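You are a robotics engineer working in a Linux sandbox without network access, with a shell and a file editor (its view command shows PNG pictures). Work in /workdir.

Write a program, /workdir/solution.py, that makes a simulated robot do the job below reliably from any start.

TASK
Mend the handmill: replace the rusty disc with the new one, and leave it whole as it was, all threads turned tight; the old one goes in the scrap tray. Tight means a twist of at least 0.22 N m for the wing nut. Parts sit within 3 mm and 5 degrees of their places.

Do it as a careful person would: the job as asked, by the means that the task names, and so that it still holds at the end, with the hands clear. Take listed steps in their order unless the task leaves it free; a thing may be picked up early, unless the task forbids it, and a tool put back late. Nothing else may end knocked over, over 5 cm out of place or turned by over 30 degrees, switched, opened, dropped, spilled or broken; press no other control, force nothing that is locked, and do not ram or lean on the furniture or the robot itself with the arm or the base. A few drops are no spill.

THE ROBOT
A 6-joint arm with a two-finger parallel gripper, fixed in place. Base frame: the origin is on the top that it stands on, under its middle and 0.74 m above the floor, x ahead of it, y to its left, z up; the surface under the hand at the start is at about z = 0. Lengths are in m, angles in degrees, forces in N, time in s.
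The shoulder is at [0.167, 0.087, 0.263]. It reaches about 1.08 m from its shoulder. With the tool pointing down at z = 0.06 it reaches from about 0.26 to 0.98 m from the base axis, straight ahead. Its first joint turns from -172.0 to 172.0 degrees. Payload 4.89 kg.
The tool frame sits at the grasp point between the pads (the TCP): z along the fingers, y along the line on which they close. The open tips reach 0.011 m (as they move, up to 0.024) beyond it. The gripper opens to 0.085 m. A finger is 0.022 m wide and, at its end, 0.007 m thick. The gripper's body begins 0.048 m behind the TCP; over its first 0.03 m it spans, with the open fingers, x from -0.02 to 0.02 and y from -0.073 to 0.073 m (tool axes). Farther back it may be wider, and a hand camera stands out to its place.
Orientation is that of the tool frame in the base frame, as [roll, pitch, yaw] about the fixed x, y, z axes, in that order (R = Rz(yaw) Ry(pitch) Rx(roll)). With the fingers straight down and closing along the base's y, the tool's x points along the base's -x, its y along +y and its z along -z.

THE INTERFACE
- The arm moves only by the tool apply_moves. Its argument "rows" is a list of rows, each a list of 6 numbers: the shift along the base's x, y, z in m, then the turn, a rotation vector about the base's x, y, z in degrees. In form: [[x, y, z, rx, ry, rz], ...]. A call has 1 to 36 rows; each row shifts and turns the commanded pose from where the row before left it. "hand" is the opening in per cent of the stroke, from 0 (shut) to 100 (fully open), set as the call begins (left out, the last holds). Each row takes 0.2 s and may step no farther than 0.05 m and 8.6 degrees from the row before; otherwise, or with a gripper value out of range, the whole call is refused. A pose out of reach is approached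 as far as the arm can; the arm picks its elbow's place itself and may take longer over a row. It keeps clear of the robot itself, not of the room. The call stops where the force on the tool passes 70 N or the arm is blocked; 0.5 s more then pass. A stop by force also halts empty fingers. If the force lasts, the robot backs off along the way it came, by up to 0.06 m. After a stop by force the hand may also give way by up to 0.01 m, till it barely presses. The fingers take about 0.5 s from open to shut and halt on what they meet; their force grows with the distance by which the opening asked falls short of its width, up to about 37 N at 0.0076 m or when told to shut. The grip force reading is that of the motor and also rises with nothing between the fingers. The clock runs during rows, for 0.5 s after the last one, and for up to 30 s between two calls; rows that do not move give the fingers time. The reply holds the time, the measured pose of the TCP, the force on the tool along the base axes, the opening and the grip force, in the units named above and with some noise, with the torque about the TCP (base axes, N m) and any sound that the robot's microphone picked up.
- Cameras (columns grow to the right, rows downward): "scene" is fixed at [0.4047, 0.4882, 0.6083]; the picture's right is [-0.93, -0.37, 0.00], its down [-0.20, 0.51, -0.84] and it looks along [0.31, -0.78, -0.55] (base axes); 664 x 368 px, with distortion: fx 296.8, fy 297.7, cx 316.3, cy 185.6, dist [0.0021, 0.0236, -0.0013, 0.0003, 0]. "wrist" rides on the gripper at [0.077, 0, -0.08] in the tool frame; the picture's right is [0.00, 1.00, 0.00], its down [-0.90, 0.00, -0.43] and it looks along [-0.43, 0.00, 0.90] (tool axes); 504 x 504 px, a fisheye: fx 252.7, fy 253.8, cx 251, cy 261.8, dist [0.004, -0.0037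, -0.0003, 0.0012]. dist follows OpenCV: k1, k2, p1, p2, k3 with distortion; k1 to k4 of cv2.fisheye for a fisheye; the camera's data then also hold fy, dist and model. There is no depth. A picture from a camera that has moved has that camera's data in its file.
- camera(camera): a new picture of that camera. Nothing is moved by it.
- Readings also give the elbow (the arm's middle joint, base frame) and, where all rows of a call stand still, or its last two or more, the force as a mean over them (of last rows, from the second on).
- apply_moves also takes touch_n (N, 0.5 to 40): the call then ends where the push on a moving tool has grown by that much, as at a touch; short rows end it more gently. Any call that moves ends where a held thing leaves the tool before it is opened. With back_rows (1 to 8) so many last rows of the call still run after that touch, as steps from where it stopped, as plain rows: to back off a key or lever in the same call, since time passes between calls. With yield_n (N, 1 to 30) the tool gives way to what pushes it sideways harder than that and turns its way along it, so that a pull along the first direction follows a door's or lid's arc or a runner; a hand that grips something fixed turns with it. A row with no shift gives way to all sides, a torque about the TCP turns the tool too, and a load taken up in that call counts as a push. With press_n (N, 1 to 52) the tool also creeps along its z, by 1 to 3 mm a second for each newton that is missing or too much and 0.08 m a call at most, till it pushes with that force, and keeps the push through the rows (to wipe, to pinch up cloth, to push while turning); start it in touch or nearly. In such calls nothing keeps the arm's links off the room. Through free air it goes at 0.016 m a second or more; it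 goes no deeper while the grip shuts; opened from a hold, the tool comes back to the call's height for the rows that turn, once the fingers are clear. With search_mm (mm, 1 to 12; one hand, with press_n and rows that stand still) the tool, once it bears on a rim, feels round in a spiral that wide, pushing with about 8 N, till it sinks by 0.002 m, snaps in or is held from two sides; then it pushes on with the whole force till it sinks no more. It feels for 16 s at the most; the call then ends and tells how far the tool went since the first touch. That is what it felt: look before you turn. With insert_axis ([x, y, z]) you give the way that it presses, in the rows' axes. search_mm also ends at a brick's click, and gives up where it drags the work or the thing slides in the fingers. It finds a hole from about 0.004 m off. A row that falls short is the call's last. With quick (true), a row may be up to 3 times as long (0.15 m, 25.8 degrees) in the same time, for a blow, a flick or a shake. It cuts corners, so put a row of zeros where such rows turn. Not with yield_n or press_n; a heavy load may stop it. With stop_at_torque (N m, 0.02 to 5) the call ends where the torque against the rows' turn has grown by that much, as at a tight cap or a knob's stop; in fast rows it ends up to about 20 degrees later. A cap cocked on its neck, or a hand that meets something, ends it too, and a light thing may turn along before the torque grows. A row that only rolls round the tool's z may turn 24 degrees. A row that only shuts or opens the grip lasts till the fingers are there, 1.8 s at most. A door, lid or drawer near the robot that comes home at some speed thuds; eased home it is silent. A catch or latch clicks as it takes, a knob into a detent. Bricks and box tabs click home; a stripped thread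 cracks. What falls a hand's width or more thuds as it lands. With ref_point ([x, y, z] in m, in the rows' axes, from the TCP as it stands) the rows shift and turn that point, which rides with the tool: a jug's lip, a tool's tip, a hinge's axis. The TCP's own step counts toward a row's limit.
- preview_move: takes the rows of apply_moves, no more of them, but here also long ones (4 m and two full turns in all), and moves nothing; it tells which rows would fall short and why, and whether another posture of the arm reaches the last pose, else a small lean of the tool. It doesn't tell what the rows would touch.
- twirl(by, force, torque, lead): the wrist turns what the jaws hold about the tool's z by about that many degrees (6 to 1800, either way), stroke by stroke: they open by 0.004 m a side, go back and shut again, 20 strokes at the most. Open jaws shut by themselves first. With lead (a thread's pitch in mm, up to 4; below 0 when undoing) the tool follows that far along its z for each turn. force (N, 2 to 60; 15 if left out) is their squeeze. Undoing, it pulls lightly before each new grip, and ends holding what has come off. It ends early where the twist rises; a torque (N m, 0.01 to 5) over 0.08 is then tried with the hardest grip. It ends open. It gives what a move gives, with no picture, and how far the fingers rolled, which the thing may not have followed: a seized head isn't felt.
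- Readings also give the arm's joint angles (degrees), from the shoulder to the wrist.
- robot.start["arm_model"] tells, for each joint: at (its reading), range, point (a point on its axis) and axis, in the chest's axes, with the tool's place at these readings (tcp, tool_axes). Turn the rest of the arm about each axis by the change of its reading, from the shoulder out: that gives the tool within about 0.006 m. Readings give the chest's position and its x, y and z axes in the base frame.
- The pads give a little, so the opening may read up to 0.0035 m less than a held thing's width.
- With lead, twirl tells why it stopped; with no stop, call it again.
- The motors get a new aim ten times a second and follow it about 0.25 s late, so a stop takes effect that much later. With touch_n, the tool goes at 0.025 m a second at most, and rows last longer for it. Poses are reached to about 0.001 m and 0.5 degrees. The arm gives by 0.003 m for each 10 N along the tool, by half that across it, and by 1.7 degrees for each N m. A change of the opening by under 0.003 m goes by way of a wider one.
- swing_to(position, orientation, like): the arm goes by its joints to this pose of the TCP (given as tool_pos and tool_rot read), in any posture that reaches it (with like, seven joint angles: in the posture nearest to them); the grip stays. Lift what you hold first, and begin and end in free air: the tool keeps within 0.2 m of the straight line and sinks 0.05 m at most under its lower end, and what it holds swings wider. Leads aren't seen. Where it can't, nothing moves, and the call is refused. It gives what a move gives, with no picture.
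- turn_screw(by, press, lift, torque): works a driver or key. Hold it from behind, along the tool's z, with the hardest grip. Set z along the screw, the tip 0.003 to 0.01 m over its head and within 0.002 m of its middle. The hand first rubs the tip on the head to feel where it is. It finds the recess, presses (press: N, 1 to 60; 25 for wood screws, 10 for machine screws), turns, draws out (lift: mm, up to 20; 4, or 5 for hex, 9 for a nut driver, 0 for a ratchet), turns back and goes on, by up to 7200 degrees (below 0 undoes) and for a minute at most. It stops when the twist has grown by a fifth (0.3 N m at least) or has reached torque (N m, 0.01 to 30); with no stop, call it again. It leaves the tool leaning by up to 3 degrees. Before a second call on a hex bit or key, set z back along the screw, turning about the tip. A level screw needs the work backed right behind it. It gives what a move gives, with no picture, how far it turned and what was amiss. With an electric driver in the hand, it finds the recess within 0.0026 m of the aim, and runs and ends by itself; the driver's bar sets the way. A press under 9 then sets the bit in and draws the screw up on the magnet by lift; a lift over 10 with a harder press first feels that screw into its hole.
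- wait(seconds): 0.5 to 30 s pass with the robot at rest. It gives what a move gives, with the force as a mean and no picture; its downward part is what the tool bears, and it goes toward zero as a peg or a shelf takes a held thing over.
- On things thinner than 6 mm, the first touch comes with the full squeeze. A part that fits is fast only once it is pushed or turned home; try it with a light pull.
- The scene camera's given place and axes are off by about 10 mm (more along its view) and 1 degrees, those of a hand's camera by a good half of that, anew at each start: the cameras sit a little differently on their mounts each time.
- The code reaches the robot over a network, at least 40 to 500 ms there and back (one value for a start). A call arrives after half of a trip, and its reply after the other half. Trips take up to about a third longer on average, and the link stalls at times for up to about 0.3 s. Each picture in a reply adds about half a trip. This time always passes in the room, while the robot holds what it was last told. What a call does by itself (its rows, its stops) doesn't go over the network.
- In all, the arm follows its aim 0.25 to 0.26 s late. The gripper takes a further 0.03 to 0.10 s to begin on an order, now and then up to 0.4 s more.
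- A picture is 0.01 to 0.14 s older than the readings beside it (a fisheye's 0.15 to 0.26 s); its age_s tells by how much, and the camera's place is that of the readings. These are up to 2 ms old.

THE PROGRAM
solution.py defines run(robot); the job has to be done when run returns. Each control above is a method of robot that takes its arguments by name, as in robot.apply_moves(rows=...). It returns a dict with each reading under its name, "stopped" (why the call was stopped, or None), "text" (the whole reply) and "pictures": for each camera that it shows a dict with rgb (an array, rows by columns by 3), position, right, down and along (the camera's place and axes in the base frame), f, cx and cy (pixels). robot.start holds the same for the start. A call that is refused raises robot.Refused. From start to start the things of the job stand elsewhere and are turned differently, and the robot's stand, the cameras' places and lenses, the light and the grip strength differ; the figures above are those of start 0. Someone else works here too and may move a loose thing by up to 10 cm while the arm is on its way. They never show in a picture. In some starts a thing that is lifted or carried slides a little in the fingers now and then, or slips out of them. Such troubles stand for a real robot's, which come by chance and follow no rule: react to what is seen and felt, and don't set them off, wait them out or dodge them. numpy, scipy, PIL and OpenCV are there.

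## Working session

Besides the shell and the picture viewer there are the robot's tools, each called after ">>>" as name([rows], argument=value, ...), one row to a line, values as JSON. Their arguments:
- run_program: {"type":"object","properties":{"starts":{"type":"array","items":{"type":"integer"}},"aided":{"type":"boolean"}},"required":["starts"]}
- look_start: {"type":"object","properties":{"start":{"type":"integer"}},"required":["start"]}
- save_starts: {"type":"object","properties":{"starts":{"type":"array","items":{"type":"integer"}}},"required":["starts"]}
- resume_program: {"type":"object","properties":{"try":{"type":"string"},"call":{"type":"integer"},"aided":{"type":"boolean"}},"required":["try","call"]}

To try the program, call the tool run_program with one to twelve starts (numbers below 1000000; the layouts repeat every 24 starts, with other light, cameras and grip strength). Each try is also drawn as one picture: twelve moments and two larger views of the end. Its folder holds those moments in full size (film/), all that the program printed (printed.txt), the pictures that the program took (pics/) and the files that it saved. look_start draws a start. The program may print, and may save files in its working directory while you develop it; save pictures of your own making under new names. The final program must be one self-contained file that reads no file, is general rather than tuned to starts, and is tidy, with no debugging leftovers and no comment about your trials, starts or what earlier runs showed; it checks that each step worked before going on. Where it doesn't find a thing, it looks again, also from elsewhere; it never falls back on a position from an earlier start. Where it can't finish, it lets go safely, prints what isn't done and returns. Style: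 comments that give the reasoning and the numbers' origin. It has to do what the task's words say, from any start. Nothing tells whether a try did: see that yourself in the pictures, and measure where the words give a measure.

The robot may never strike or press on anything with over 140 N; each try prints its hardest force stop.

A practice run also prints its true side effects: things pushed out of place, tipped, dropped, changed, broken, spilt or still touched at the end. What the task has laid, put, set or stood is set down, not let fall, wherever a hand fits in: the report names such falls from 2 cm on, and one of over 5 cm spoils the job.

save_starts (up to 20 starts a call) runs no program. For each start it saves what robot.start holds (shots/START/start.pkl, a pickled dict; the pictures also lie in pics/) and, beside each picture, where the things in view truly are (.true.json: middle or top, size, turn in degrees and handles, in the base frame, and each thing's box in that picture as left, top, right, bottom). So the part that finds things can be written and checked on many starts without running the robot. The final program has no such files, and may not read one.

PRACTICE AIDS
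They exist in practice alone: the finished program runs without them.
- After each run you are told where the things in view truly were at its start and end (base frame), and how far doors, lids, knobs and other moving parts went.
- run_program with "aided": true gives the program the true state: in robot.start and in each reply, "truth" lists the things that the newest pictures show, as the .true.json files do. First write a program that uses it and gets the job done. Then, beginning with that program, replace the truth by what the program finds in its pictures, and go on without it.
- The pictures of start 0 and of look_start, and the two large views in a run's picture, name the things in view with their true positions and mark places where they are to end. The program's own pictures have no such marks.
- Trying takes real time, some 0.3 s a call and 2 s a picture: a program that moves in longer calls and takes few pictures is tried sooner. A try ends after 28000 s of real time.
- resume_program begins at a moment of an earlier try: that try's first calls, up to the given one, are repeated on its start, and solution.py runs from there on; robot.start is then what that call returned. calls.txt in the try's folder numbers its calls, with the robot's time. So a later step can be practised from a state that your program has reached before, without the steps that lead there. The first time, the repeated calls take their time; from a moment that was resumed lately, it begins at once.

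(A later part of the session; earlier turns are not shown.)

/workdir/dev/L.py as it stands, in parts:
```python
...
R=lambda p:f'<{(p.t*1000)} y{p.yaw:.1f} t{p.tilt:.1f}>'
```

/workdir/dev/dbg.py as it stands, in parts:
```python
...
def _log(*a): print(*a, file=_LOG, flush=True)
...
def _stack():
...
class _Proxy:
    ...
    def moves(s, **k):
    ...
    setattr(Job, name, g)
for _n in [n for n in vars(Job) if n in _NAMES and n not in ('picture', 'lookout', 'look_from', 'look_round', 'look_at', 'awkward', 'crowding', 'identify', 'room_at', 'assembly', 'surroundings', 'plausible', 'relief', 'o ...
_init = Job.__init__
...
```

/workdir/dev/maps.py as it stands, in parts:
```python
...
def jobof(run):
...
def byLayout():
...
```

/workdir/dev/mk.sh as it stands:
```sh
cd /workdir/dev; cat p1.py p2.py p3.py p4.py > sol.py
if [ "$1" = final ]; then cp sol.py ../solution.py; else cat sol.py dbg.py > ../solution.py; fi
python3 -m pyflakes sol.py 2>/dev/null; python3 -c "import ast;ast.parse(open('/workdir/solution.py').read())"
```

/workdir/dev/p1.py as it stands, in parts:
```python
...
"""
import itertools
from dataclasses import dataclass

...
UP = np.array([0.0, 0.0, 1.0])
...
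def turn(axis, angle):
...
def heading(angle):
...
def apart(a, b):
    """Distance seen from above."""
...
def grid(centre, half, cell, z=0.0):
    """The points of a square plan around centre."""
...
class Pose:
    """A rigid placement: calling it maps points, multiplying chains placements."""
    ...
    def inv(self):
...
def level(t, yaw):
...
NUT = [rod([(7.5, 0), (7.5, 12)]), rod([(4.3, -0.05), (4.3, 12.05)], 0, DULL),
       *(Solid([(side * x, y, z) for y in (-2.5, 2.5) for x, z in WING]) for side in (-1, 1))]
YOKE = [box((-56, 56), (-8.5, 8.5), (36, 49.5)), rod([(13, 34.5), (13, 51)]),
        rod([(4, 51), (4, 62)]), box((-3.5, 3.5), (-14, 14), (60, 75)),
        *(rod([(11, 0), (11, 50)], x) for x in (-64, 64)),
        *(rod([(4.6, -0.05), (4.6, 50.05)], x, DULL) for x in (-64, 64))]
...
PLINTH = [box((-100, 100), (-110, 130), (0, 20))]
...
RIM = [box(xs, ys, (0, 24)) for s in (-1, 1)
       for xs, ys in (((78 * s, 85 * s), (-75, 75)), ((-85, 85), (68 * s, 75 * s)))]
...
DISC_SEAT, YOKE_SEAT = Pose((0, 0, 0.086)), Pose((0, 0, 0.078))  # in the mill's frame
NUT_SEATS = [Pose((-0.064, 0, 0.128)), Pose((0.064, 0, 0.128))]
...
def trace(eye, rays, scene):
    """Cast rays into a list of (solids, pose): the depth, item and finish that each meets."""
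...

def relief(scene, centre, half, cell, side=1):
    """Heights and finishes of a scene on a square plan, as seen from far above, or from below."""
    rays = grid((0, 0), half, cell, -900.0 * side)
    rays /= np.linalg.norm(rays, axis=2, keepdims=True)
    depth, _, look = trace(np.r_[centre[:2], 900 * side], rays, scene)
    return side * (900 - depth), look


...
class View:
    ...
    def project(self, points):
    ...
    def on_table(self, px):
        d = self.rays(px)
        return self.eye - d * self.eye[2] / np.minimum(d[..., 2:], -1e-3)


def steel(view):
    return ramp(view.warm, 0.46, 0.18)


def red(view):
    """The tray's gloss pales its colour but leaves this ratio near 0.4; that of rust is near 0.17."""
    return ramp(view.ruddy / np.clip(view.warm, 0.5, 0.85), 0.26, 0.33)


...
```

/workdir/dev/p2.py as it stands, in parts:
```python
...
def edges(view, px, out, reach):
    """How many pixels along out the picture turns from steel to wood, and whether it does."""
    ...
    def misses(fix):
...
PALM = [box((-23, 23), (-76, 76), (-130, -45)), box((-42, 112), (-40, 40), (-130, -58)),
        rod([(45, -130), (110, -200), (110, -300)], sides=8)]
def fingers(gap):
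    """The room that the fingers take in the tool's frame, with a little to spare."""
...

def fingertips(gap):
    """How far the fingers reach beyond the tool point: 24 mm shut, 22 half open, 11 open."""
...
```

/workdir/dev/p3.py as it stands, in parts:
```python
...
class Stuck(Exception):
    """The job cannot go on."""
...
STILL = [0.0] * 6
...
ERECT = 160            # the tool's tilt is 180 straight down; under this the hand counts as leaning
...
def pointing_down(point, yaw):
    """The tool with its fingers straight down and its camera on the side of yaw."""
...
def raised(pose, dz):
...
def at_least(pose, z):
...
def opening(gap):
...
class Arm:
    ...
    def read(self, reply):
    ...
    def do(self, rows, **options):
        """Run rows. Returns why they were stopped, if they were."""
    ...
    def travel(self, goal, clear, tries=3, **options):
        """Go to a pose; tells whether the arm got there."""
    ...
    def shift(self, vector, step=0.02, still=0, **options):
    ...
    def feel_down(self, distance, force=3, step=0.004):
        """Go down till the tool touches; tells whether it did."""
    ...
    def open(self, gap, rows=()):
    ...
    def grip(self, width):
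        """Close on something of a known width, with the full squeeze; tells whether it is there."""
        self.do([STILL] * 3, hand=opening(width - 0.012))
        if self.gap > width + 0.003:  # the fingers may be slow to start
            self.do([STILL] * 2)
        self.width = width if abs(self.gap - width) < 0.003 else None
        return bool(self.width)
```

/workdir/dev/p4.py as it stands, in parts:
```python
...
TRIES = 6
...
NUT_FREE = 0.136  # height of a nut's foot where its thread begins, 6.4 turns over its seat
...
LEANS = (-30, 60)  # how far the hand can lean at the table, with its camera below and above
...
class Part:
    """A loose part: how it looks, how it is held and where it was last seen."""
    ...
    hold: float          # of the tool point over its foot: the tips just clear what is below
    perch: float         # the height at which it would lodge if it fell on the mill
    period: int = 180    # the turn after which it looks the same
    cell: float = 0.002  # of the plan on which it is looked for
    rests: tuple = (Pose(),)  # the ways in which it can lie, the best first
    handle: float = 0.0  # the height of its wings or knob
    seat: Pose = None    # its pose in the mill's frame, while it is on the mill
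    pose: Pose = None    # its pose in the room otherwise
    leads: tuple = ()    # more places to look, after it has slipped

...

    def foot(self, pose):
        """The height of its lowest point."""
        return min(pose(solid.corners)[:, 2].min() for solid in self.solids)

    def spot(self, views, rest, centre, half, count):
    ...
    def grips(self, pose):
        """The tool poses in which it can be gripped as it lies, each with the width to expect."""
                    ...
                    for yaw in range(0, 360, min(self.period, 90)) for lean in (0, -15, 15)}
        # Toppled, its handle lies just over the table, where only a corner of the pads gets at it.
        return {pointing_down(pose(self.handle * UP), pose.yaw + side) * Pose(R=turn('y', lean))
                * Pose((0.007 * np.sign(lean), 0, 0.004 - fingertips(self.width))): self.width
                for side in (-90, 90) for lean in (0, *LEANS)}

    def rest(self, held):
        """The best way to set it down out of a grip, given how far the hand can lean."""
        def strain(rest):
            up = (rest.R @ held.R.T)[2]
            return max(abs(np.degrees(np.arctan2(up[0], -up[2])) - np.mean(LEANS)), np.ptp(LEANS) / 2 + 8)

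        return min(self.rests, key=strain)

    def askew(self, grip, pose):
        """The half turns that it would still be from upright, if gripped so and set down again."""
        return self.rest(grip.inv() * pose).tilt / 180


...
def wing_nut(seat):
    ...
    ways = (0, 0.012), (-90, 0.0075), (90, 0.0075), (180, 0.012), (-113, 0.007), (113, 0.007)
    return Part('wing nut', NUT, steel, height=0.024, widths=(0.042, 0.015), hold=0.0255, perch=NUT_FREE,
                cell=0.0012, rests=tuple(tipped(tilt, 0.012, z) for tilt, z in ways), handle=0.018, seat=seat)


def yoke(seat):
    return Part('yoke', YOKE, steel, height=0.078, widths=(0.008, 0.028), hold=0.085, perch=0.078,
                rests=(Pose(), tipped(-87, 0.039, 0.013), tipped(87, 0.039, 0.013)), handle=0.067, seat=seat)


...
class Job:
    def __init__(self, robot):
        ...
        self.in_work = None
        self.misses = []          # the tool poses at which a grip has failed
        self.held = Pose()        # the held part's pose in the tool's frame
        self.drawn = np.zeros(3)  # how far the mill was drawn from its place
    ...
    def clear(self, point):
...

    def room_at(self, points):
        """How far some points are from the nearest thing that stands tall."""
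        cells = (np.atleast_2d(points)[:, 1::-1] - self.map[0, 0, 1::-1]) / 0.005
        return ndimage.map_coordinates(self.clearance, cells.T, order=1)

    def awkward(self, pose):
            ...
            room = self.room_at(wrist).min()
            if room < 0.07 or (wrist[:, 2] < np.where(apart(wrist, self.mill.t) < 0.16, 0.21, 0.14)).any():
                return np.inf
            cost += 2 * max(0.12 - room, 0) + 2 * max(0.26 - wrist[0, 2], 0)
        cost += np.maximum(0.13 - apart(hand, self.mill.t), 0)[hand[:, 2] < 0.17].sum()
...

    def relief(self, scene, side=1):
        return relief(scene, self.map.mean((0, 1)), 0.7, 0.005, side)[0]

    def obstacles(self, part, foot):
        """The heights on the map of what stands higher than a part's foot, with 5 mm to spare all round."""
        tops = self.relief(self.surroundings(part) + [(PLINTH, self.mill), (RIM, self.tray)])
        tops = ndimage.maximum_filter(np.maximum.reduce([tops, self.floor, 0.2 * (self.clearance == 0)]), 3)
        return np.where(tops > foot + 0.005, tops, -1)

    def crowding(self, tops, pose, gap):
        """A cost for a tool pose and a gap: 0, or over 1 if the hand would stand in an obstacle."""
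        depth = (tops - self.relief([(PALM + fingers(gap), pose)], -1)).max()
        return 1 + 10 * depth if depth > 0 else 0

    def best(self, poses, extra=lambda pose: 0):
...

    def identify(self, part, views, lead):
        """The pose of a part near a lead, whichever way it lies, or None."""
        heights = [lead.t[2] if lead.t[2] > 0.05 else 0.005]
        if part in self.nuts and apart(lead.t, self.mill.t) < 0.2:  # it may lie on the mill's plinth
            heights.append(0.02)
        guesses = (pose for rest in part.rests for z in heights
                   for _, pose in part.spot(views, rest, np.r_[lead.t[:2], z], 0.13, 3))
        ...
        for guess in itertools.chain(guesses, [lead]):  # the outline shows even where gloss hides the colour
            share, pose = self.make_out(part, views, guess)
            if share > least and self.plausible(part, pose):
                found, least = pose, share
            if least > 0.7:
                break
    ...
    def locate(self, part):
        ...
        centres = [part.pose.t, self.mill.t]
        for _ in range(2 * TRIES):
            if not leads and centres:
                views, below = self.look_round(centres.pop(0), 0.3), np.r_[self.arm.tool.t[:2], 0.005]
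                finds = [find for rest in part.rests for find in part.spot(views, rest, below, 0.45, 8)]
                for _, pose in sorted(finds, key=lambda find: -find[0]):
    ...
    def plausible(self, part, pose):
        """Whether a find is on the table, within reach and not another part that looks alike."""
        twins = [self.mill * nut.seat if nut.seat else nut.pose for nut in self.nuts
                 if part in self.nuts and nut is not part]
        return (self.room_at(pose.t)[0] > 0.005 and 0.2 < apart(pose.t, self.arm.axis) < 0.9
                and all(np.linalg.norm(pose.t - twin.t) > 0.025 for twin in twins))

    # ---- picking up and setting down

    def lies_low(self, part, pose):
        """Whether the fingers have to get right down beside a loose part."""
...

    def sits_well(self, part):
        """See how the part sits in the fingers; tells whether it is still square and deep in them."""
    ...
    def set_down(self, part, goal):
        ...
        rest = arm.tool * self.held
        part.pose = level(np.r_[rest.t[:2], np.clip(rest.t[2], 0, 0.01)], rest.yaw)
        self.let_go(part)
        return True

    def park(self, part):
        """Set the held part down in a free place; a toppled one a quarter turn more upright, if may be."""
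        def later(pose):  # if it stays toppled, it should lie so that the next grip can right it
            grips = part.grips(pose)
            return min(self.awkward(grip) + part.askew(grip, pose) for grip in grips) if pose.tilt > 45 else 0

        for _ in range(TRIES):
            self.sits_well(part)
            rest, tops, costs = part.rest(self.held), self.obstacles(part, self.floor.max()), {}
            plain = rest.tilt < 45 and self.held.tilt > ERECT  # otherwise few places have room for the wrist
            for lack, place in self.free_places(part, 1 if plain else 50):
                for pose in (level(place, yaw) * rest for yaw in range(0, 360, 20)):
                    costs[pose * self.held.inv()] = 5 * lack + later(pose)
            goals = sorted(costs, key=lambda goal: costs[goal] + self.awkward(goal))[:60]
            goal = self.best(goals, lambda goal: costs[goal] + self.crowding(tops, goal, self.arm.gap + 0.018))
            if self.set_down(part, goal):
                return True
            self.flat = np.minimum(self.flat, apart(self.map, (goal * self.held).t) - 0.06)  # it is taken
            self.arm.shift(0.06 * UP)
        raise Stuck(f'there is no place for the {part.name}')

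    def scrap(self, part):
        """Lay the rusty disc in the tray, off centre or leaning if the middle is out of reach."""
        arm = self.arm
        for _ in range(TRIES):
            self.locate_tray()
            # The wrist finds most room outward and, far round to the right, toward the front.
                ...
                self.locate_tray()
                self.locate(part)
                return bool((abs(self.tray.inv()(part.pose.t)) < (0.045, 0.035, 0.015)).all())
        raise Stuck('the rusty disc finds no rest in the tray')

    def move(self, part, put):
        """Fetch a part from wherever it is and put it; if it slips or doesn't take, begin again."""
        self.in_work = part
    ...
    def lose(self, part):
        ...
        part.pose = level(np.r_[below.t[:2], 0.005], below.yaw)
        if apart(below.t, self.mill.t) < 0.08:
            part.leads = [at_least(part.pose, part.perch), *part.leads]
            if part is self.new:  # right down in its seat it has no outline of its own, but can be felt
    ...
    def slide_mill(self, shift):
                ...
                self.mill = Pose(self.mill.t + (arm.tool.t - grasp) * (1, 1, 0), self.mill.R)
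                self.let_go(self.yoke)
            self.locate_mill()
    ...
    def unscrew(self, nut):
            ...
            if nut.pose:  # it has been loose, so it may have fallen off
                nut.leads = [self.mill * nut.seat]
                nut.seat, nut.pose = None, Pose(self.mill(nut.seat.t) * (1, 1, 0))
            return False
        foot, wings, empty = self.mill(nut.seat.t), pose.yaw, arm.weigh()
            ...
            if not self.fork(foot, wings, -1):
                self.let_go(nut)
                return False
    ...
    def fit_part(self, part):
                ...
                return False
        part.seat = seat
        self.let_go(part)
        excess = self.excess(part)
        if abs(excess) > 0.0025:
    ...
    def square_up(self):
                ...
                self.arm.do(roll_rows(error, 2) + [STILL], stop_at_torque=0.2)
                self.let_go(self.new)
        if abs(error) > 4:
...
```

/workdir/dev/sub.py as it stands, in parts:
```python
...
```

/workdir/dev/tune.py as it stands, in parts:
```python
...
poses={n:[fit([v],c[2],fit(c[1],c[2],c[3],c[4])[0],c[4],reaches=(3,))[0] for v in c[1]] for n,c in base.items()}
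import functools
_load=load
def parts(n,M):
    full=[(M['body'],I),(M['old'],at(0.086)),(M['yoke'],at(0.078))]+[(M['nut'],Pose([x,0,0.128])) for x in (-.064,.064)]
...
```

```bash
cd /workdir/dev; cp p1.py p1_070.py; cp p2.py p2_070.py; cp p3.py p3_070.py; cp p4.py p4_070.py; cat > e1.py <<'E'
from sub import sub
sub('p1.py','import itertools\n','import functools\nimport itertools\n')
sub('p1.py','''def relief(scene, centre, half, cell, side=1):
    """Heights and finishes of a scene on a square plan, as seen from far above, or from below."""
    rays = grid((0, 0), half, cell, -900.0 * side)
    rays /= np.linalg.norm(rays, axis=2, keepdims=True)
    depth, _, look = trace(np.r_[centre[:2], 900 * side], rays, scene)
    return side * (900 - depth), look
''','''def relief(scene, centre, half, cell):
    """Heights and finishes of a scene on a square plan, as seen from far above."""
    rays = grid((0, 0), half, cell, -900.0)
    rays /= np.linalg.norm(rays, axis=2, keepdims=True)
    depth, _, look = trace(np.r_[centre[:2], 900], rays, scene)
    return 900 - depth, look
''')
sub('p1.py','''        return self.eye - d * self.eye[2] / np.minimum(d[..., 2:], -1e-3)
''','''        return self.eye - d * self.eye[2] / np.minimum(d[..., 2:], -1e-3)

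    def blank(self, scene):
        """Leave known things, and 3 pixels round them, out of the search by colour."""
        shown = np.ones(self.clear.shape, np.uint8)
        for solids, pose in scene:
            for solid in solids:
                corners = self.project(pose(solid.corners)).round().astype(np.int32)
                cv2.fillConvexPoly(shown, cv2.convexHull(corners), 0)
        self.clear = self.clear * ndimage.minimum_filter(shown, 7)
''')
sub('p2.py','''def fingertips(gap):''','''@functools.lru_cache
def hand_points(gap):
    """Points along the edges of the hand and across its faces, close enough not to miss a stud."""
    return np.vstack([np.linspace(a, b, 14) for solid in PALM + fingers(gap)
                      for a, b in itertools.combinations(solid.corners, 2)])


def fingertips(gap):''')
sub('p3.py','''        """Close on something of a known width, with the full squeeze; tells whether it is there."""
        self.do([STILL] * 3, hand=opening(width - 0.012))
        if self.gap > width + 0.003:  # the fingers may be slow to start
            self.do([STILL] * 2)
        self.width = width if abs(self.gap - width) < 0.003 else None
        return bool(self.width)''','''        """Close with the full squeeze on a known width, or on any if that is 0; tells whether it is there."""
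        self.do([STILL] * 3, hand=opening(width - 0.012))
        if self.gap > width + 0.003:  # the fingers may be slow to start
            self.do([STILL] * 2)
        there = abs(self.gap - width) < 0.003 if width else self.gap > 0.003
        self.width = (width or 0.006) if there else None
        return there''')

# ---- Part
sub('p4.py','''    perch: float         # the height at which it would lodge if it fell on the mill
''','''    perch: float = 0.0   # the height at which it would lodge if it fell on the mill
''')
sub('p4.py','''    handle: float = 0.0  # the height of its wings or knob
''','''    handle: float = 0.0  # the height of its wings or knob
    sway: float = 0.0    # the tilt from which it rocks back upright: two thirds of that which topples it
''')
sub('p4.py','''    def foot(self, pose):
        """The height of its lowest point."""
        return min(pose(solid.corners)[:, 2].min() for solid in self.solids)
''','''    def corners(self, pose):
        return pose(np.vstack([solid.corners for solid in self.solids]))

    def foot(self, pose):
        """The height of its lowest point."""
        return self.corners(pose)[:, 2].min()
''')
sub('p4.py','''        # Toppled, its handle lies just over the table, where only a corner of the pads gets at it.
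        return {pointing_down(pose(self.handle * UP), pose.yaw + side) * Pose(R=turn('y', lean))
                * Pose((0.007 * np.sign(lean), 0, 0.004 - fingertips(self.width))): self.width
                for side in (-90, 90) for lean in (0, *LEANS)}

    def rest(self, held):
        """The best way to set it down out of a grip, given how far the hand can lean."""
        def strain(rest):
            up = (rest.R @ held.R.T)[2]
            return max(abs(np.degrees(np.arctan2(up[0], -up[2])) - np.mean(LEANS)), np.ptp(LEANS) / 2 + 8)

        return min(self.rests, key=strain)

    def askew(self, grip, pose):
        """The half turns that it would still be from upright, if gripped so and set down again."""
        return self.rest(grip.inv() * pose).tilt / 180
''','''        return {pinch(pose(self.handle * UP), pose.yaw + side, lean, self.width): self.width
                for side in (-90, 90) for lean in (0, *LEANS)}

    def snatches(self, pose):
        """Ways to get any hold of a small part, from whatever side has room, each with its breadth there."""
        middle, ways = pose(self.height / 2 * UP), {}
        for yaw in pose.yaw + np.arange(0, 360, 30):
            breadth = 2 * abs((self.corners(pose) - middle) @ heading(yaw + 90)).max()
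            ways.update({pinch(middle, yaw, lean, breadth): breadth for lean in range(LEANS[0], 46, 15)})
        return ways

    def rest(self, held):
        """The best way to set it down out of a grip, given how far the hand can lean."""
        def strain(rest):
            x, y, z = (rest.R @ held.R.T)[2]
            lean, sideways = np.degrees([np.arctan2(x, -z), np.arcsin(np.clip(y, -1, 1))])
            return max(LEANS[0] - lean, lean - LEANS[1], abs(sideways) - 12, 4)  # up to 4 over is as good

        sways = [Pose(R=turn('x', self.sway * share)) for share in (0, -0.5, 0.5, -1, 1)]
        return min([*sways, *self.rests], key=strain)


def pinch(point, yaw, lean, gap):
    """A leaning tool with a point just over the table in the lowest corner of its pads, 4 mm from the edges."""
    corner = Pose((0.007 * np.sign(lean), 0, 0.004 - fingertips(gap)))
    return pointing_down(point, yaw) * Pose(R=turn('y', lean)) * corner
''')
sub('p4.py','''    return Part('wing nut', NUT, steel, height=0.024, widths=(0.042, 0.015), hold=0.0255, perch=NUT_FREE,
                cell=0.0012, rests=tuple(tipped(tilt, 0.012, z) for tilt, z in ways), handle=0.018, seat=seat)
''','''    return Part('wing nut', NUT, steel, height=0.024, widths=(0.042, 0.015), hold=0.0255, cell=0.0012,
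                rests=tuple(tipped(tilt, 0.012, z) for tilt, z in ways), handle=0.018, sway=24, seat=seat)
''')
sub('p4.py','''    return Part('yoke', YOKE, steel, height=0.078, widths=(0.008, 0.028), hold=0.085, perch=0.078,
''','''    return Part('yoke', YOKE, steel, height=0.078, widths=(0.008, 0.028), hold=0.085, perch=0.078, sway=10,
''')
sub('p4.py','''        self.misses = []          # the tool poses at which a grip has failed
''','''        self.misses = []          # the tool poses that have led nowhere
''')
sub('p4.py','''    def room_at(self, points):
        """How far some points are from the nearest thing that stands tall."""
        cells = (np.atleast_2d(points)[:, 1::-1] - self.map[0, 0, 1::-1]) / 0.005
        return ndimage.map_coordinates(self.clearance, cells.T, order=1)
''','''    def read_map(self, values, points):
        cells = (np.atleast_2d(points)[:, 1::-1] - self.map[0, 0, 1::-1]) / 0.005
        return ndimage.map_coordinates(values, cells.T, order=0)

    def room_at(self, points):
        """How far some points are from the nearest thing that stands tall."""
        return self.read_map(self.clearance, points)
''')
sub('p4.py','''    def relief(self, scene, side=1):
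        return relief(scene, self.map.mean((0, 1)), 0.7, 0.005, side)[0]

    def obstacles(self, part, foot):
        """The heights on the map of what stands higher than a part's foot, with 5 mm to spare all round."""
        tops = self.relief(self.surroundings(part) + [(PLINTH, self.mill), (RIM, self.tray)])
        tops = ndimage.maximum_filter(np.maximum.reduce([tops, self.floor, 0.2 * (self.clearance == 0)]), 3)
        return np.where(tops > foot + 0.005, tops, -1)

    def crowding(self, tops, pose, gap):
        """A cost for a tool pose and a gap: 0, or over 1 if the hand would stand in an obstacle."""
        depth = (tops - self.relief([(PALM + fingers(gap), pose)], -1)).max()
        return 1 + 10 * depth if depth > 0 else 0
''','''    def heights(self, part):
        """The heights on the map of all but this part."""
        scene = self.surroundings(part) + [(PLINTH, self.mill), (RIM, self.tray)]
        tops = relief(scene, self.map.mean((0, 1)), 0.7, 0.005)[0]
        return np.maximum.reduce([tops, self.floor, 0.2 * (self.clearance == 0)])

    def obstacles(self, part, foot):
        """The heights of what stands higher than a part's foot, with 5 mm to spare all round."""
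        tops = ndimage.maximum_filter(self.heights(part), 3)
        return np.where(tops > foot + 0.009, tops, -1)

    def crowding(self, tops, pose, width):
        """A cost for a tool pose, open round a width: 0, or over 1 if the hand stands in an obstacle."""
        points = pose(hand_points(round(width + 0.018, 3)))
        depth = (self.read_map(tops, points) - points[:, 2]).max()
        return 1 + 10 * depth if depth > 0 else 0

    def tried(self, pose):
        """A cost for a tool pose that has led nowhere before."""
        return 0.2 * sum(apart(pose.t, miss.t) < 0.01 and np.trace(pose.R.T @ miss.R) > 2.97  # within 10 degrees
                         for miss in self.misses)
''')
# ---- looking
sub('p4.py','''        heights = [lead.t[2] if lead.t[2] > 0.05 else 0.005]
        if part in self.nuts and apart(lead.t, self.mill.t) < 0.2:  # it may lie on the mill's plinth
            heights.append(0.02)
''','''        heights = [lead.t[2]]
        if part in self.nuts or lead.t[2] < 0.05:  # on the table, or else on the mill's plinth
            heights = [0.005, 0.02] if part in self.nuts and apart(lead.t, self.mill.t) < 0.25 else [0.005]
            self.overlook_mill(views)
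''')
sub('p4.py','''    def identify(self, part, views, lead):''','''    def overlook_mill(self, views):
        """So much steel would outshine any part beside it."""
        for view in views:
            view.blank([(solids, self.mill * seat) for solids, seat in self.assembly()])

    def identify(self, part, views, lead):''')
sub('p4.py','''                finds = [find for rest''','''                self.overlook_mill(views)
                finds = [find for rest''')
sub('p4.py','''        """Whether a find is on the table, within reach and not another part that looks alike."""
        twins = [self.mill * nut.seat if nut.seat else nut.pose for nut in self.nuts
                 if part in self.nuts and nut is not part]
        return (self.room_at(pose.t)[0] > 0.005 and 0.2 < apart(pose.t, self.arm.axis) < 0.9
                and all(np.linalg.norm(pose.t - twin.t) > 0.025 for twin in twins))
''','''        """Whether a find is on the table and in reach; a nut has to lie on something and not be its twin."""
        if part in self.nuts:
            twin, = (nut for nut in self.nuts if nut is not part)
            ground = self.read_map(self.heights(part), pose(part.height / 2 * UP))[0]
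            if abs(part.foot(pose) - ground) > 0.016 or not twin.seat and apart(pose.t, twin.pose.t) < 0.025:
                return False
        return self.room_at(pose.t)[0] > 0.005 and 0.17 < apart(pose.t, self.arm.axis) < 0.9
''')
s=open('p4.py').read()
a=s.index('    def lies_low(self, part, pose):'); b=s.index('    def sits_well(self, part):')
s=s[:a]+'''    def drawback(self, part, pose, tops, goal, width):
        """A cost for gripping a part that is at pose, with the tool at goal."""
        cost = self.crowding(tops, goal, width)
        if not part.seat and (part in self.nuts or pose.tilt > 45):  # the fingers must get right down
            if cost:
                return np.inf
            cost = 2 * max(0.33 - apart(goal((0, 0, -0.242)), self.arm.axis), 0)  # it keeps the elbow forward
        if part is self.yoke:
            cost += min(self.awkward(self.mill * YOKE_SEAT * pose.inv() * goal), 0.2)
        unusual = width != part.width  # only serves to get a part out of a tight place
        askew = part.rest(goal.inv() * pose).tilt  # as it could then be set down
        return cost + 0.15 * unusual + askew / 180 + self.tried(goal)

    def close_on(self, part, pose):
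        """Grip a part that is at pose; tells whether the fingers have it."""
        arm, known, tops = self.arm, part.grips(pose), self.obstacles(part, part.foot(pose))
        widths = {**known, **part.snatches(pose)} if part in self.nuts else known
        try:
            goal = self.best(widths, lambda goal: self.drawback(part, pose, tops, goal, widths[goal]))
        except Stuck:
            return False
        over = raised(goal, 0.03)
        if not part.seat and apart(goal.t, self.mill.t) < 0.2:  # beside the mill, feel all the way
            over = at_least(over, self.clear(over.t))
        # Beside a toppled part the table is felt for, as the pictures give heights only to some 4 mm.
        depth = over.t[2] - goal.t[2] + 0.005 * (pose.tilt > 45)
        if arm.travel(over, self.clear, hand=opening(widths[goal] + 0.018)) and arm.feel_down(depth, 5, 0.005):
            arm.shift(0.002 * UP)
        if arm.tool.t[2] > goal.t[2] + 0.014 or not arm.grip(known.get(goal, 0)):
            self.misses.append(goal)
            self.let_go(widths[goal])
            return False
        # As they close, the fingers centre the part and square it.
        self.held = Pose(arm.tool.inv()(pose.t) * (1, 0, 1), goal.R.T @ pose.R)
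        return True

    def let_go(self, width):
        self.arm.open(width + 0.016)
        self.arm.shift(0.045 * UP)

    def take(self, part, pose):
        """Grip a part and lift it clear of its studs or its place; tells whether it is held as usual."""
        if not self.close_on(part, pose):
            return False
        part.seat, part.pose = None, pose
        self.arm.shift((0.072 if part is self.yoke else 0.03) * UP, 0.008)
        return self.arm.width == part.width and pose.tilt < 45

'''+s[b:]
s=s.replace('self.let_go(self.yoke)','self.let_go(self.yoke.width)').replace('self.let_go(nut)','self.let_go(nut.width)').replace('self.let_go(self.new)','self.let_go(self.new.width)')
open('p4.py','w').write(s)
sub('p4.py','''rest.yaw)
        self.let_go(part)
''','''rest.yaw)
        self.let_go(arm.gap)
''')
sub('p4.py','''        part.seat = seat
        self.let_go(part)
''','''        part.seat = seat
        self.let_go(part.width)
''')
s=open('p4.py').read()
a=s.index('    def park(self, part):'); b=s.index('    def scrap(self, part):')
s=s[:a]+'''    def park(self, part):
        """Set the held part down in a free place; a toppled one as much more upright as may be."""
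        def later(pose):  # if it stays toppled, it should lie so that the next grip can right it
            return min(self.awkward(grip) + self.drawback(part, pose, tops, grip, width)
                       for grip, width in part.grips(pose).items()) if pose.tilt > 45 else 0

        for _ in range(TRIES):
            self.sits_well(part)
            rest, tops, costs = part.rest(self.held), self.obstacles(part, 0), {}
            tops[tops < 0.012] = -1  # the board is one of the places
            plain = rest.tilt < 45 and self.held.tilt > ERECT  # otherwise few places have room for the wrist
            for lack, place in self.free_places(part, 1 if plain else 40):
                for pose in (level(place, yaw) * rest for yaw in range(0, 360, 20)):
                    goal = pose * self.held.inv()
                    costs[goal] = 5 * lack + self.crowding(tops, goal, self.arm.gap) + self.tried(goal)
                    costs[goal] += min(later(pose), 2)
            goal = self.best(costs, costs.get)
            if not plain:
                self.misses.append(goal)  # if this has to be done again, it was no good
            if self.set_down(part, goal):
                return True
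            self.flat = np.minimum(self.flat, apart(self.map, (goal * self.held).t) - 0.06)  # it is taken
            self.arm.shift(0.06 * UP)
        raise Stuck(f'there is no place for the {part.name}')

'''+s[b:]
open('p4.py','w').write(s)
sub('p4.py','''        for _ in range(2 * TRIES):
            try:
                if part.seat or''','''        for _ in range(3 * TRIES):
            try:
                if part.seat or''')
sub('p4.py','''            self.locate(part)
            if part not in self.nuts or part.pose.t[2] < 0.12:
                return self.take(part, part.pose)
            on_stud = level(np.r_[part.pose.t[:2], NUT_FREE], part.pose.yaw)  # it has dropped back onto it
            part.seat = self.mill.inv() * on_stud
''','''            self.locate(part)
            return self.take(part, part.pose)
''')
sub('p4.py','''        if apart(below.t, self.mill.t) < 0.08:
''','''        if part in self.nuts:
            stud = at_least(NUT_SEATS[self.nuts.index(part)], NUT_FREE)
            if apart([below.t, part.leads[0].t], self.mill(stud.t)).min() < 0.015:
                part.seat = stud  # it may have dropped back onto it, so that is looked at first
        elif apart(below.t, self.mill.t) < 0.08:
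''')
sub('p4.py','''                nut.leads = [self.mill * nut.seat]
                nut.seat, nut.pose = None, Pose(self.mill(nut.seat.t) * (1, 1, 0))
''','''                nut.seat = None
''')
sub('dbg.py',"'plausible', 'relief', 'obstacles', 'lies_low', 'come_down',","'plausible', 'heights', 'read_map', 'tried', 'drawback', 'overlook_mill', 'obstacles',")
E
python3 e1.py && sh mk.sh final && python3 lint.py; grep -n "let_go" p4.py
```

```text
unused __call__
unused __mul__
unused run
1590 113
410:            self.let_go(widths[goal])
416:    def let_go(self, width):
479:        self.let_go(arm.gap)
586:                self.let_go(self.yoke.width)
653:                self.let_go(nut.width)
659:                self.let_go(nut.width)
732:        self.let_go(nut.width)
786:        self.let_go(part.width)
803:                self.let_go(self.new.width)
```

```bash
cd /workdir/dev; cat > e2.py <<'E'
from sub import sub
sub('p4.py','np.where(tops > foot + 0.009, tops, -1)','np.where(tops > foot + 0.005, tops, -1)')
sub('p4.py','''            rest, tops, costs = part.rest(self.held), self.obstacles(part, 0), {}
            tops[tops < 0.012] = -1  # the board is one of the places
''','''            rest, tops, costs = part.rest(self.held), self.obstacles(part, self.floor.max()), {}
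''')
sub('p4.py','''        """Whether a find is on the table and in reach; a nut has to lie on something and not be its twin."""
        if part in self.nuts:
            twin, = (nut for nut in self.nuts if nut is not part)
            ground = self.read_map(self.heights(part), pose(part.height / 2 * UP))[0]
            if abs(part.foot(pose) - ground) > 0.016 or not twin.seat and apart(pose.t, twin.pose.t) < 0.025:
                return False
        return self.room_at(pose.t)[0] > 0.005 and 0.17 < apart(pose.t, self.arm.axis) < 0.9
''','''        """Whether a find is on the table, in reach, resting on something and not a part that looks alike."""
        twins = [other for other in self.lying_about(part) if other.name == part.name]
        return (self.room_at(pose.t)[0] > 0.005 and 0.17 < apart(pose.t, self.arm.axis) < 0.9
                and abs(self.sunk(part, pose)) < 0.012
                and all(apart(pose.t, twin.pose.t) > 0.025 for twin in twins))

    def sunk(self, part, pose):
        """How far a nut would be under what it lies on; the bigger parts may lean or lodge on something."""
        if part not in self.nuts:
            return 0
        return self.read_map(self.heights(part), pose(part.height / 2 * UP))[0] - part.foot(pose)
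''')
sub('p4.py','''            share, pose = self.make_out(part, views, guess)
            if share > least and self.plausible(part, pose):
                found, least = pose, share
''','''            share, pose = self.make_out(part, views, guess) if self.plausible(part, guess) else (0, None)
            if share > least and self.plausible(part, pose):
                found, least = raised(pose, max(self.sunk(part, pose), 0)), share
''')
sub('p4.py','''        # Beside a toppled part the table is felt for, as the pictures give heights only to some 4 mm.
        depth = over.t[2] - goal.t[2] + 0.005 * (pose.tilt > 45)
''','''        # Beside a toppled part the table is felt for, as the pictures give heights only to some 5 mm.
        depth = over.t[2] - goal.t[2] + 0.009 * (pose.tilt > 45)
''')
sub('p4.py','''        part.pose = level(np.r_[rest.t[:2], np.clip(rest.t[2], 0, 0.01)], rest.yaw)
''','''        part.pose, part.leads = level(np.r_[rest.t[:2], np.clip(rest.t[2], 0, 0.01)], rest.yaw), ()
''')
sub('dbg.py',"'plausible', 'heights',","'plausible', 'sunk', 'heights',")
# nut-only harness
open('nuts.py','w').write('''
_D = {}
def _apply(s, **k):
    j = _S['job']; st = _stack(); rng = _S.setdefault('rng', np.random.default_rng(int(abs(s.start['tool_pos'][0]) * 1e4) + _SEED))
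    if j and j.arm.width and 'hand' not in k and j.in_work in j.nuts and not _D.get(j.in_work) and j.in_work.seat is None:
        lift = st.endswith('unscrew')
        if lift and rng.random() < 0.5 or st.endswith('travel'):
            _D[j.in_work] = 1; w = j.arm.width
            n = int(rng.integers(3, 6)) if lift else int(rng.integers(1, min(len(k['rows']), 7) + 1))
            s.moves(**{**k, 'rows': k['rows'][:n]})
            a = rng.normal(size=2); a *= rng.uniform(3, 12) / np.linalg.norm(a) / 2
            s.moves(rows=[[0, 0, 0, *a, 0]] * 2)
            s.moves(rows=[STILL] * 3, hand=opening(w + 0.012))
            s.moves(rows=[[0, 0, 0.005, *-a, 0]] * 2)
            o = s.moves(rows=[STILL] * 4, hand=opening(w - 0.012))
            _log(f"DROPPED {j.in_work.name} in {st} row {n}/{len(k['rows'])} at {np.array(o['tool_pos']) * 1e3}")
            o = dict(o); o['stopped'] = 'the held thing left the tool'; return o
    return s.moves(**k)
_Proxy.apply_moves = _apply
def _nuts(robot):
    j = Job(robot); j.survey(); j.make_room()
    for n in j.nuts:
        try: j.move(n, j.park); print('nut parked', _S['t'])
        except Stuck as e:
            print('STUCK', e); n.seat = None; n.pose = n.pose or Pose(); j.withdraw()
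    j.withdraw()
_run = _nuts
''')
open('nuts.sh','w').write('''sh /workdir/dev/mk.sh; cd /workdir; cat dev/nuts.py >> solution.py
sed -i "s/^_DROP = {}; _SEED = 0/_DROP = {}; _SEED = ${1:-0}/" solution.py; grep -n "^_DROP" solution.py
''')
E
python3 e2.py && sh nuts.sh 1; cat > d2.py <<'E'
from maps import *
j=jobof('070_start13010')
j.mill=level((.171,.488,0),45); j.tray=level((.333,.689,0),18); j.new.pose=Pose((.041,.358,0))
j.arm.route=lambda *a:True; j.sits_well=lambda p:True; j.arm.gap=0.042
def sd(part,goal):
    part.pose=goal*j.held; print('  set down',R(goal),'->',R(part.pose)); return True
j.set_down=sd
n=j.nuts[0]; n.seat=None
for k in (2,5,3):
  pose=level((.4549,.610,0),38.2)*n.rests[k]
  for i in range(4):
    n.pose=pose; t=time.time()
    tops=j.obstacles(n,n.foot(pose)); W={**n.grips(pose),**n.snatches(pose)}
    g=j.best(W,lambda g:j.drawback(n,pose,tops,g,W[g])); print('grip',R(g),round(W[g],3),round(j.awkward(g),2),round(j.drawback(n,pose,tops,g,W[g]),2),time.time()-t)
    j.held=g.inv()*pose; t=time.time(); j.park(n); print('  t',time.time()-t); pose=n.pose
    if pose.tilt<45: break
  print()
E
python3 d2.py
```

```text
1599:_DROP = {}; _SEED = 1; _MAXDROP = 4; _TILT = 0
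grip <[453.6 611.6  26.8] y-51.8 t165.0> 0.042 0.08 0.22 0.11905860900878906Traceback (most recent call last):
  File "/workdir/dev/d2.py", line 15, in <module>
    j.held=g.inv()*pose; t=time.time(); j.park(n); print('  t',time.time()-t); pose=n.pose
                                        ~~~~~~^^^
  File "<string>", line 1237, in park
  File "<string>", line 929, in best
L.Stuck: a place is out of reach
```

```bash
cd /workdir/dev; cat > d3.py <<'E'
from maps import *
j=jobof('070_start13010')
j.mill=level((.171,.488,0),45); j.tray=level((.333,.689,0),18); j.new.pose=Pose((.041,.358,0))
n=j.nuts[0]; n.seat=None
pose=level((.4549,.610,0),38.2)*n.rests[2]; n.pose=pose
for g in [g for g in list(n.snatches(pose))+list(n.grips(pose)) if abs(wrap(g.yaw+51.8))<1]:
    held=g.inv()*pose; rest=n.rest(held); G=rest*held.inv()
    C=[(j.awkward(G),lack,G) for lack,place in j.free_places(n,40) for yaw in range(0,360,20) for G in [level(place,yaw)*rest*held.inv()]]
    print(R(g),'rest',round(rest.tilt),'set tilt',round(G.tilt),'ok',sum(c[0]<np.inf for c in C), min(c[0]+5*c[1] for c in C))
print([ (round(l,3),(p*1e3).round()) for l,p in j.free_places(n,40)][::4])
E
python3 d3.py
```

```text
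<[456.7 607.7  26.6] y-51.8 t150.0> rest 0 set tilt 120 ok 0 inf
<[453.6 611.6  26.8] y-51.8 t165.0> rest 12 set tilt 117 ok 0 inf
<[454.9 610.   25.6] y-51.8 t180.0> rest 90 set tilt 180 ok 720 0.15520363165295417
<[456.2 608.4  26.8] y-51.8 t165.0> rest 90 set tilt 165 ok 720 0.23020501833621052
<[453.1 612.3  26.6] y-51.8 t150.0> rest 90 set tilt 150 ok 194 0.3059994202695121
<[450.1 616.1  25.2] y-51.8 t135.0> rest 90 set tilt 135 ok 88 0.406866362248556
<[458.6 605.3  25.6] y-51.8 t180.0> rest 90 set tilt 180 ok 720 0.15520765162938865
<[460.4 603.   26.6] y-51.8 t150.0> rest 0 set tilt 120 ok 78 0.5871615027717252
<[451.1 614.8  22.6] y-51.8 t120.0> rest 90 set tilt 120 ok 74 0.5777327963141194
[(np.float64(0.031), array([485., 611.,   0.])), (np.float64(0.052), array([290., 331.,   0.])), (np.float64(0.071), array([555., 606.,   0.])), (np.float64(0.083), array([325., 321.,   0.])), (np.float64(0.093), array([555., 556.,   0.])), (np.float64(0.109), array([565., 641.,   0.])), (np.float64(0.122), array([520., 546.,   0.])), (np.float64(0.13), array([335., 286.,   0.])), (np.float64(0.141), array([230., 316.,   0.])), (np.float64(0.148), array([535., 686.,   0.]))]
```

```bash
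cd /workdir/dev; cat > e3.py <<'E'
from sub import sub
s=open('p4.py').read()
a=s.index('    def rest(self, held):'); b=s.index('def pinch(')
s=s[:a]+'''    def rest(self, held):
        """The best way to set it down out of a grip, and a cost for its tilt and the hand's lean then."""
        def strain(rest):
            x, y, z = (rest.R @ held.R.T)[2]
            lean, sideways = np.degrees([np.arctan2(x, -z), np.arcsin(np.clip(y, -1, 1))])
            excess = max(LEANS[0] - 4 - lean, lean - LEANS[1] - 4, abs(sideways) - 16, 0)
            return rest.tilt / 120 + (lean / 100) ** 2 + excess

        sways = [Pose(R=turn('x', self.sway * share)) for share in (-0.5, 0.5, -1, 1)]
        rest = min([*self.rests, *sways], key=strain)
        return rest, strain(rest)


'''+s[b:]
open('p4.py','w').write(s)
sub('p4.py','''        askew = part.rest(goal.inv() * pose).tilt  # as it could then be set down
        return cost + 0.15 * unusual + askew / 180 + self.tried(goal)
''','''        return cost + 0.15 * unusual + part.rest(goal.inv() * pose)[1] + self.tried(goal)
''')
sub('p4.py','rest, tops, costs = part.rest(self.held), self','rest, tops, costs = part.rest(self.held)[0], self')
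sub('p4.py','''            if room < 0.07 or (wrist[:, 2] < np.where(apart(wrist, self.mill.t) < 0.16, 0.21, 0.14)).any():
                return np.inf
''','''            least = np.where(apart(wrist, self.mill.t) < 0.16, 0.21, 0.11)
            if not self.yoke.seat and self.in_work is not self.yoke:
                least[apart(wrist, self.yoke.pose.t) < 0.14] += 0.035
            if room < 0.07 or (wrist[:, 2] < least).any():
                return np.inf
''')
E
python3 e3.py && python3 d2.py; cat > feas.py <<'E'
from maps import *
import sys
Rn=byLayout(); rng=np.random.default_rng(0)
for k in sorted(Rn)[int(sys.argv[1])::6]:
    if k==23: continue
    out=[]
    for which,r in ((0,2),(0,5),(1,1)):
        j=jobof(Rn[k]); j.arm.route=lambda *a:True; j.sits_well=lambda p:True
        for n in j.nuts: n.pose=Pose(j.free_places(n,1)[0][1]); n.seat=None
        j.yoke.pose=Pose(j.free_places(j.yoke,1)[0][1]); j.yoke.seat=None
        n=j.in_work=(j.nuts[0],j.yoke)[which]; j.arm.gap=n.width
        def sd(part,goal): part.pose=goal*j.held; j.G=goal; return True
        j.set_down=sd
        pose=level(n.pose.t,rng.uniform(0,360))*n.rests[r]; s=f'{n.name[-4:]}{pose.tilt:.0f}:'
        try:
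          for i in range(5):
            n.pose=pose; tops=j.obstacles(n,n.foot(pose)); W={**n.grips(pose),**(n.snatches(pose) if not which else {})}
            g=j.best(W,lambda g:j.drawback(n,pose,tops,g,W[g])); j.held=g.inv()*pose; j.park(n); pose=n.pose
            s+=f' {180-g.tilt:.0f}{"" if W[g]==n.width else "s"}/{180-j.G.tilt:.0f}>{pose.tilt:.0f}'
            if pose.tilt<45: s+=f' aw{j.awkward(j.G):.2f}'; break
        except Stuck: s+=' STUCK'
        out.append(f'{s:45s}')
    print(f'{k:2d}',' | '.join(out))
E
nproc; (for i in 0 1 2 3 4 5; do OMP_NUM_THREADS=1 python3 feas.py $i > f$i.txt 2>&1 & done; wait); cat f?.txt | sort -n; rm f?.txt
```

```text
grip <[453.6 611.6  26.8] y-51.8 t165.0> 0.042 0.08 0.61 0.12554216384887695
  set down <[521.3 591.4  16.9] y-50.0 t129.0> -> <[530. 581.   0.] y40.0 t24.0>
  t 0.6486110687255859

grip <[458.3 605.7  22.7] y-51.8 t180.0> 0.042 0.0 0.8 0.09801054000854492
  set down <[484.6 612.   24.1] y-70.0 t157.0> -> <[480.9 622.3   7.5] y20.0 t90.0>
  t 3.3513684272766113
grip <[484.3 613.   26.8] y-70.0 t165.0> 0.042 0.08 0.61 0.0652763843536377
  set down <[230.4 268.3  16.9] y70.0 t129.0> -> <[235. 281.   0.] y160.0 t24.0>
  t 0.4539313316345215

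grip <[453.1 612.3  31.1] y128.2 t150.0> 0.042 0.16 1.23 0.08017086982727051
  set down <[479.4 626.5  17.2] y-70.0 t143.0> -> <[481.2 621.4  11.7] y-160.0 t113.0>
  t 2.8395309448242188
grip <[486.9 605.8  22.7] y-70.0 t180.0> 0.042 0.0 0.8 0.06340384483337402
  set down <[484.3 611.8  24.1] y-50.0 t157.0> -> <[477.3 620.2   7.5] y-140.0 t90.0>
  t 2.667231798171997
grip <[483.7 612.6  26.8] y-50.0 t165.0> 0.042 0.08 0.61 0.0701298713684082
  set down <[221.6 283.4  16.9] y-10.0 t129.0> -> <[235. 281.   0.] y-100.0 t24.0>
  t 0.4490339756011963

2
 0  nut90: 15s/51>24 aw0.26                      |  nut113: 60/29>24 aw0.15                      | yoke87: 0/0>87 60/27>0 aw0.14                
 1  nut90: 30/36>24 aw0.18                       |  nut113: 0/23>90 60/30>0 aw0.15               | yoke87: 30/47>10 aw0.24                      
 2  nut90: 45s/33>12 aw0.20                      |  nut113: 0/23>90 15s/51>24 aw0.37             | yoke87: 60/27>0 aw0.17                       
 3  nut90: 30/36>24 aw0.18                       |  nut113: 0/23>90 30/36>24 aw0.18              | yoke87: 30/47>10 aw0.29                      
 4  nut90: 15s/51>24 aw0.27                      |  nut113: 0/23>90 60/30>0 aw0.15               | yoke87: 0/0>87 30/47>10 aw0.30               
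 5  nut90: 30/36>24 aw0.18                       |  nut113: 30/59>24 aw0.36                      | yoke87: 30/47>10 aw0.24                      
 6  nut90: 15s/51>24 aw0.28                      |  nut113: 0/23>90 60/30>0 aw0.15               | yoke87: 60/27>0 aw0.14                       
 7  nut90: 45s/33>12 aw0.17                      |  nut113: 0/23>90 60/30>0 aw0.15               | yoke87: 30/47>10 aw0.24                      
 8  nut90: 30/36>24 aw0.18                       |  nut113: 30/59>24 aw0.34                      | yoke87: 0/0>87 60/27>0 aw0.14                
 9  nut90: 15s/51>24 aw0.35                      |  nut113: 0/23>90 30/36>24 aw0.19              | yoke87: 0/0>87 60/27>0 aw0.14                
10  nut90: 45s/33>12 aw0.17                      |  nut113: 0/23>90 30/36>24 aw0.18              | yoke87: 0/0>87 60/27>0 aw0.14                
11  nut90: 30/36>24 aw0.18                       |  nut113: 0/23>90 30/36>24 aw0.18              | yoke87: 0/0>87 30/47>10 aw0.24               
12  nut90: 15s/51>24 aw0.29                      |  nut113: 0/23>90 30/36>24 aw0.21              | yoke87: 0/0>87 60/27>0 aw0.14                
13  nut90: 15s/51>24 aw0.27                      |  nut113: 0/23>90 60/30>0 aw0.16               | yoke87: 0/0>87 30/47>10 aw0.24               
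14  nut90: 15s/51>24 aw0.27                      |  nut113: 0/23>90 30/36>24 aw0.18              | yoke87: 0/0>87 30/47>10 aw0.24               
15  nut90: 30/36>24 aw0.18                       |  nut113: 0/23>90 30/36>24 aw0.18              | yoke87: 30/47>10 aw0.24                      
17  nut90: 15s/51>24 aw0.28                      |  nut113: 0/23>90 45s/33>12 aw0.17             | yoke87: 60/27>0 aw0.14                       
18  nut90: 15s/51>24 aw0.26                      |  nut113: 0/23>90 30/36>24 aw0.18              | yoke87: 0/0>87 60/27>0 aw0.14                
19  nut90: 15s/51>24 aw0.28                      |  nut113: 0/23>90 60/30>0 aw0.15               | yoke87: 30/47>10 aw0.24                      
20  nut90: 15s/51>24 aw0.26                      |  nut113: 0/23>90 30/36>24 aw0.18              | yoke87: 0/0>87 60/27>0 aw0.14                
21  nut90: 30/36>24 aw0.18                       |  nut113: 0/23>90 60/30>0 aw0.15               | yoke87: 0/0>87 60/27>0 aw0.14                
22  nut90: 30/36>24 aw0.18                       |  nut113: 30/59>24 aw0.34                      | yoke87: 0/0>87 60/27>0 aw0.14                
```

```bash
cd /workdir/dev; python3 - <<'E'
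from sub import sub
sub('p4.py','for side in (-90, 90) for lean in (0, *LEANS)}','for side in (-90, 90) for lean in range(LEANS[0], LEANS[1] + 1, 15)}')
E
sh nuts.sh 1
```

```text
1603:_DROP = {}; _SEED = 1; _MAXDROP = 4; _TILT = 0
```

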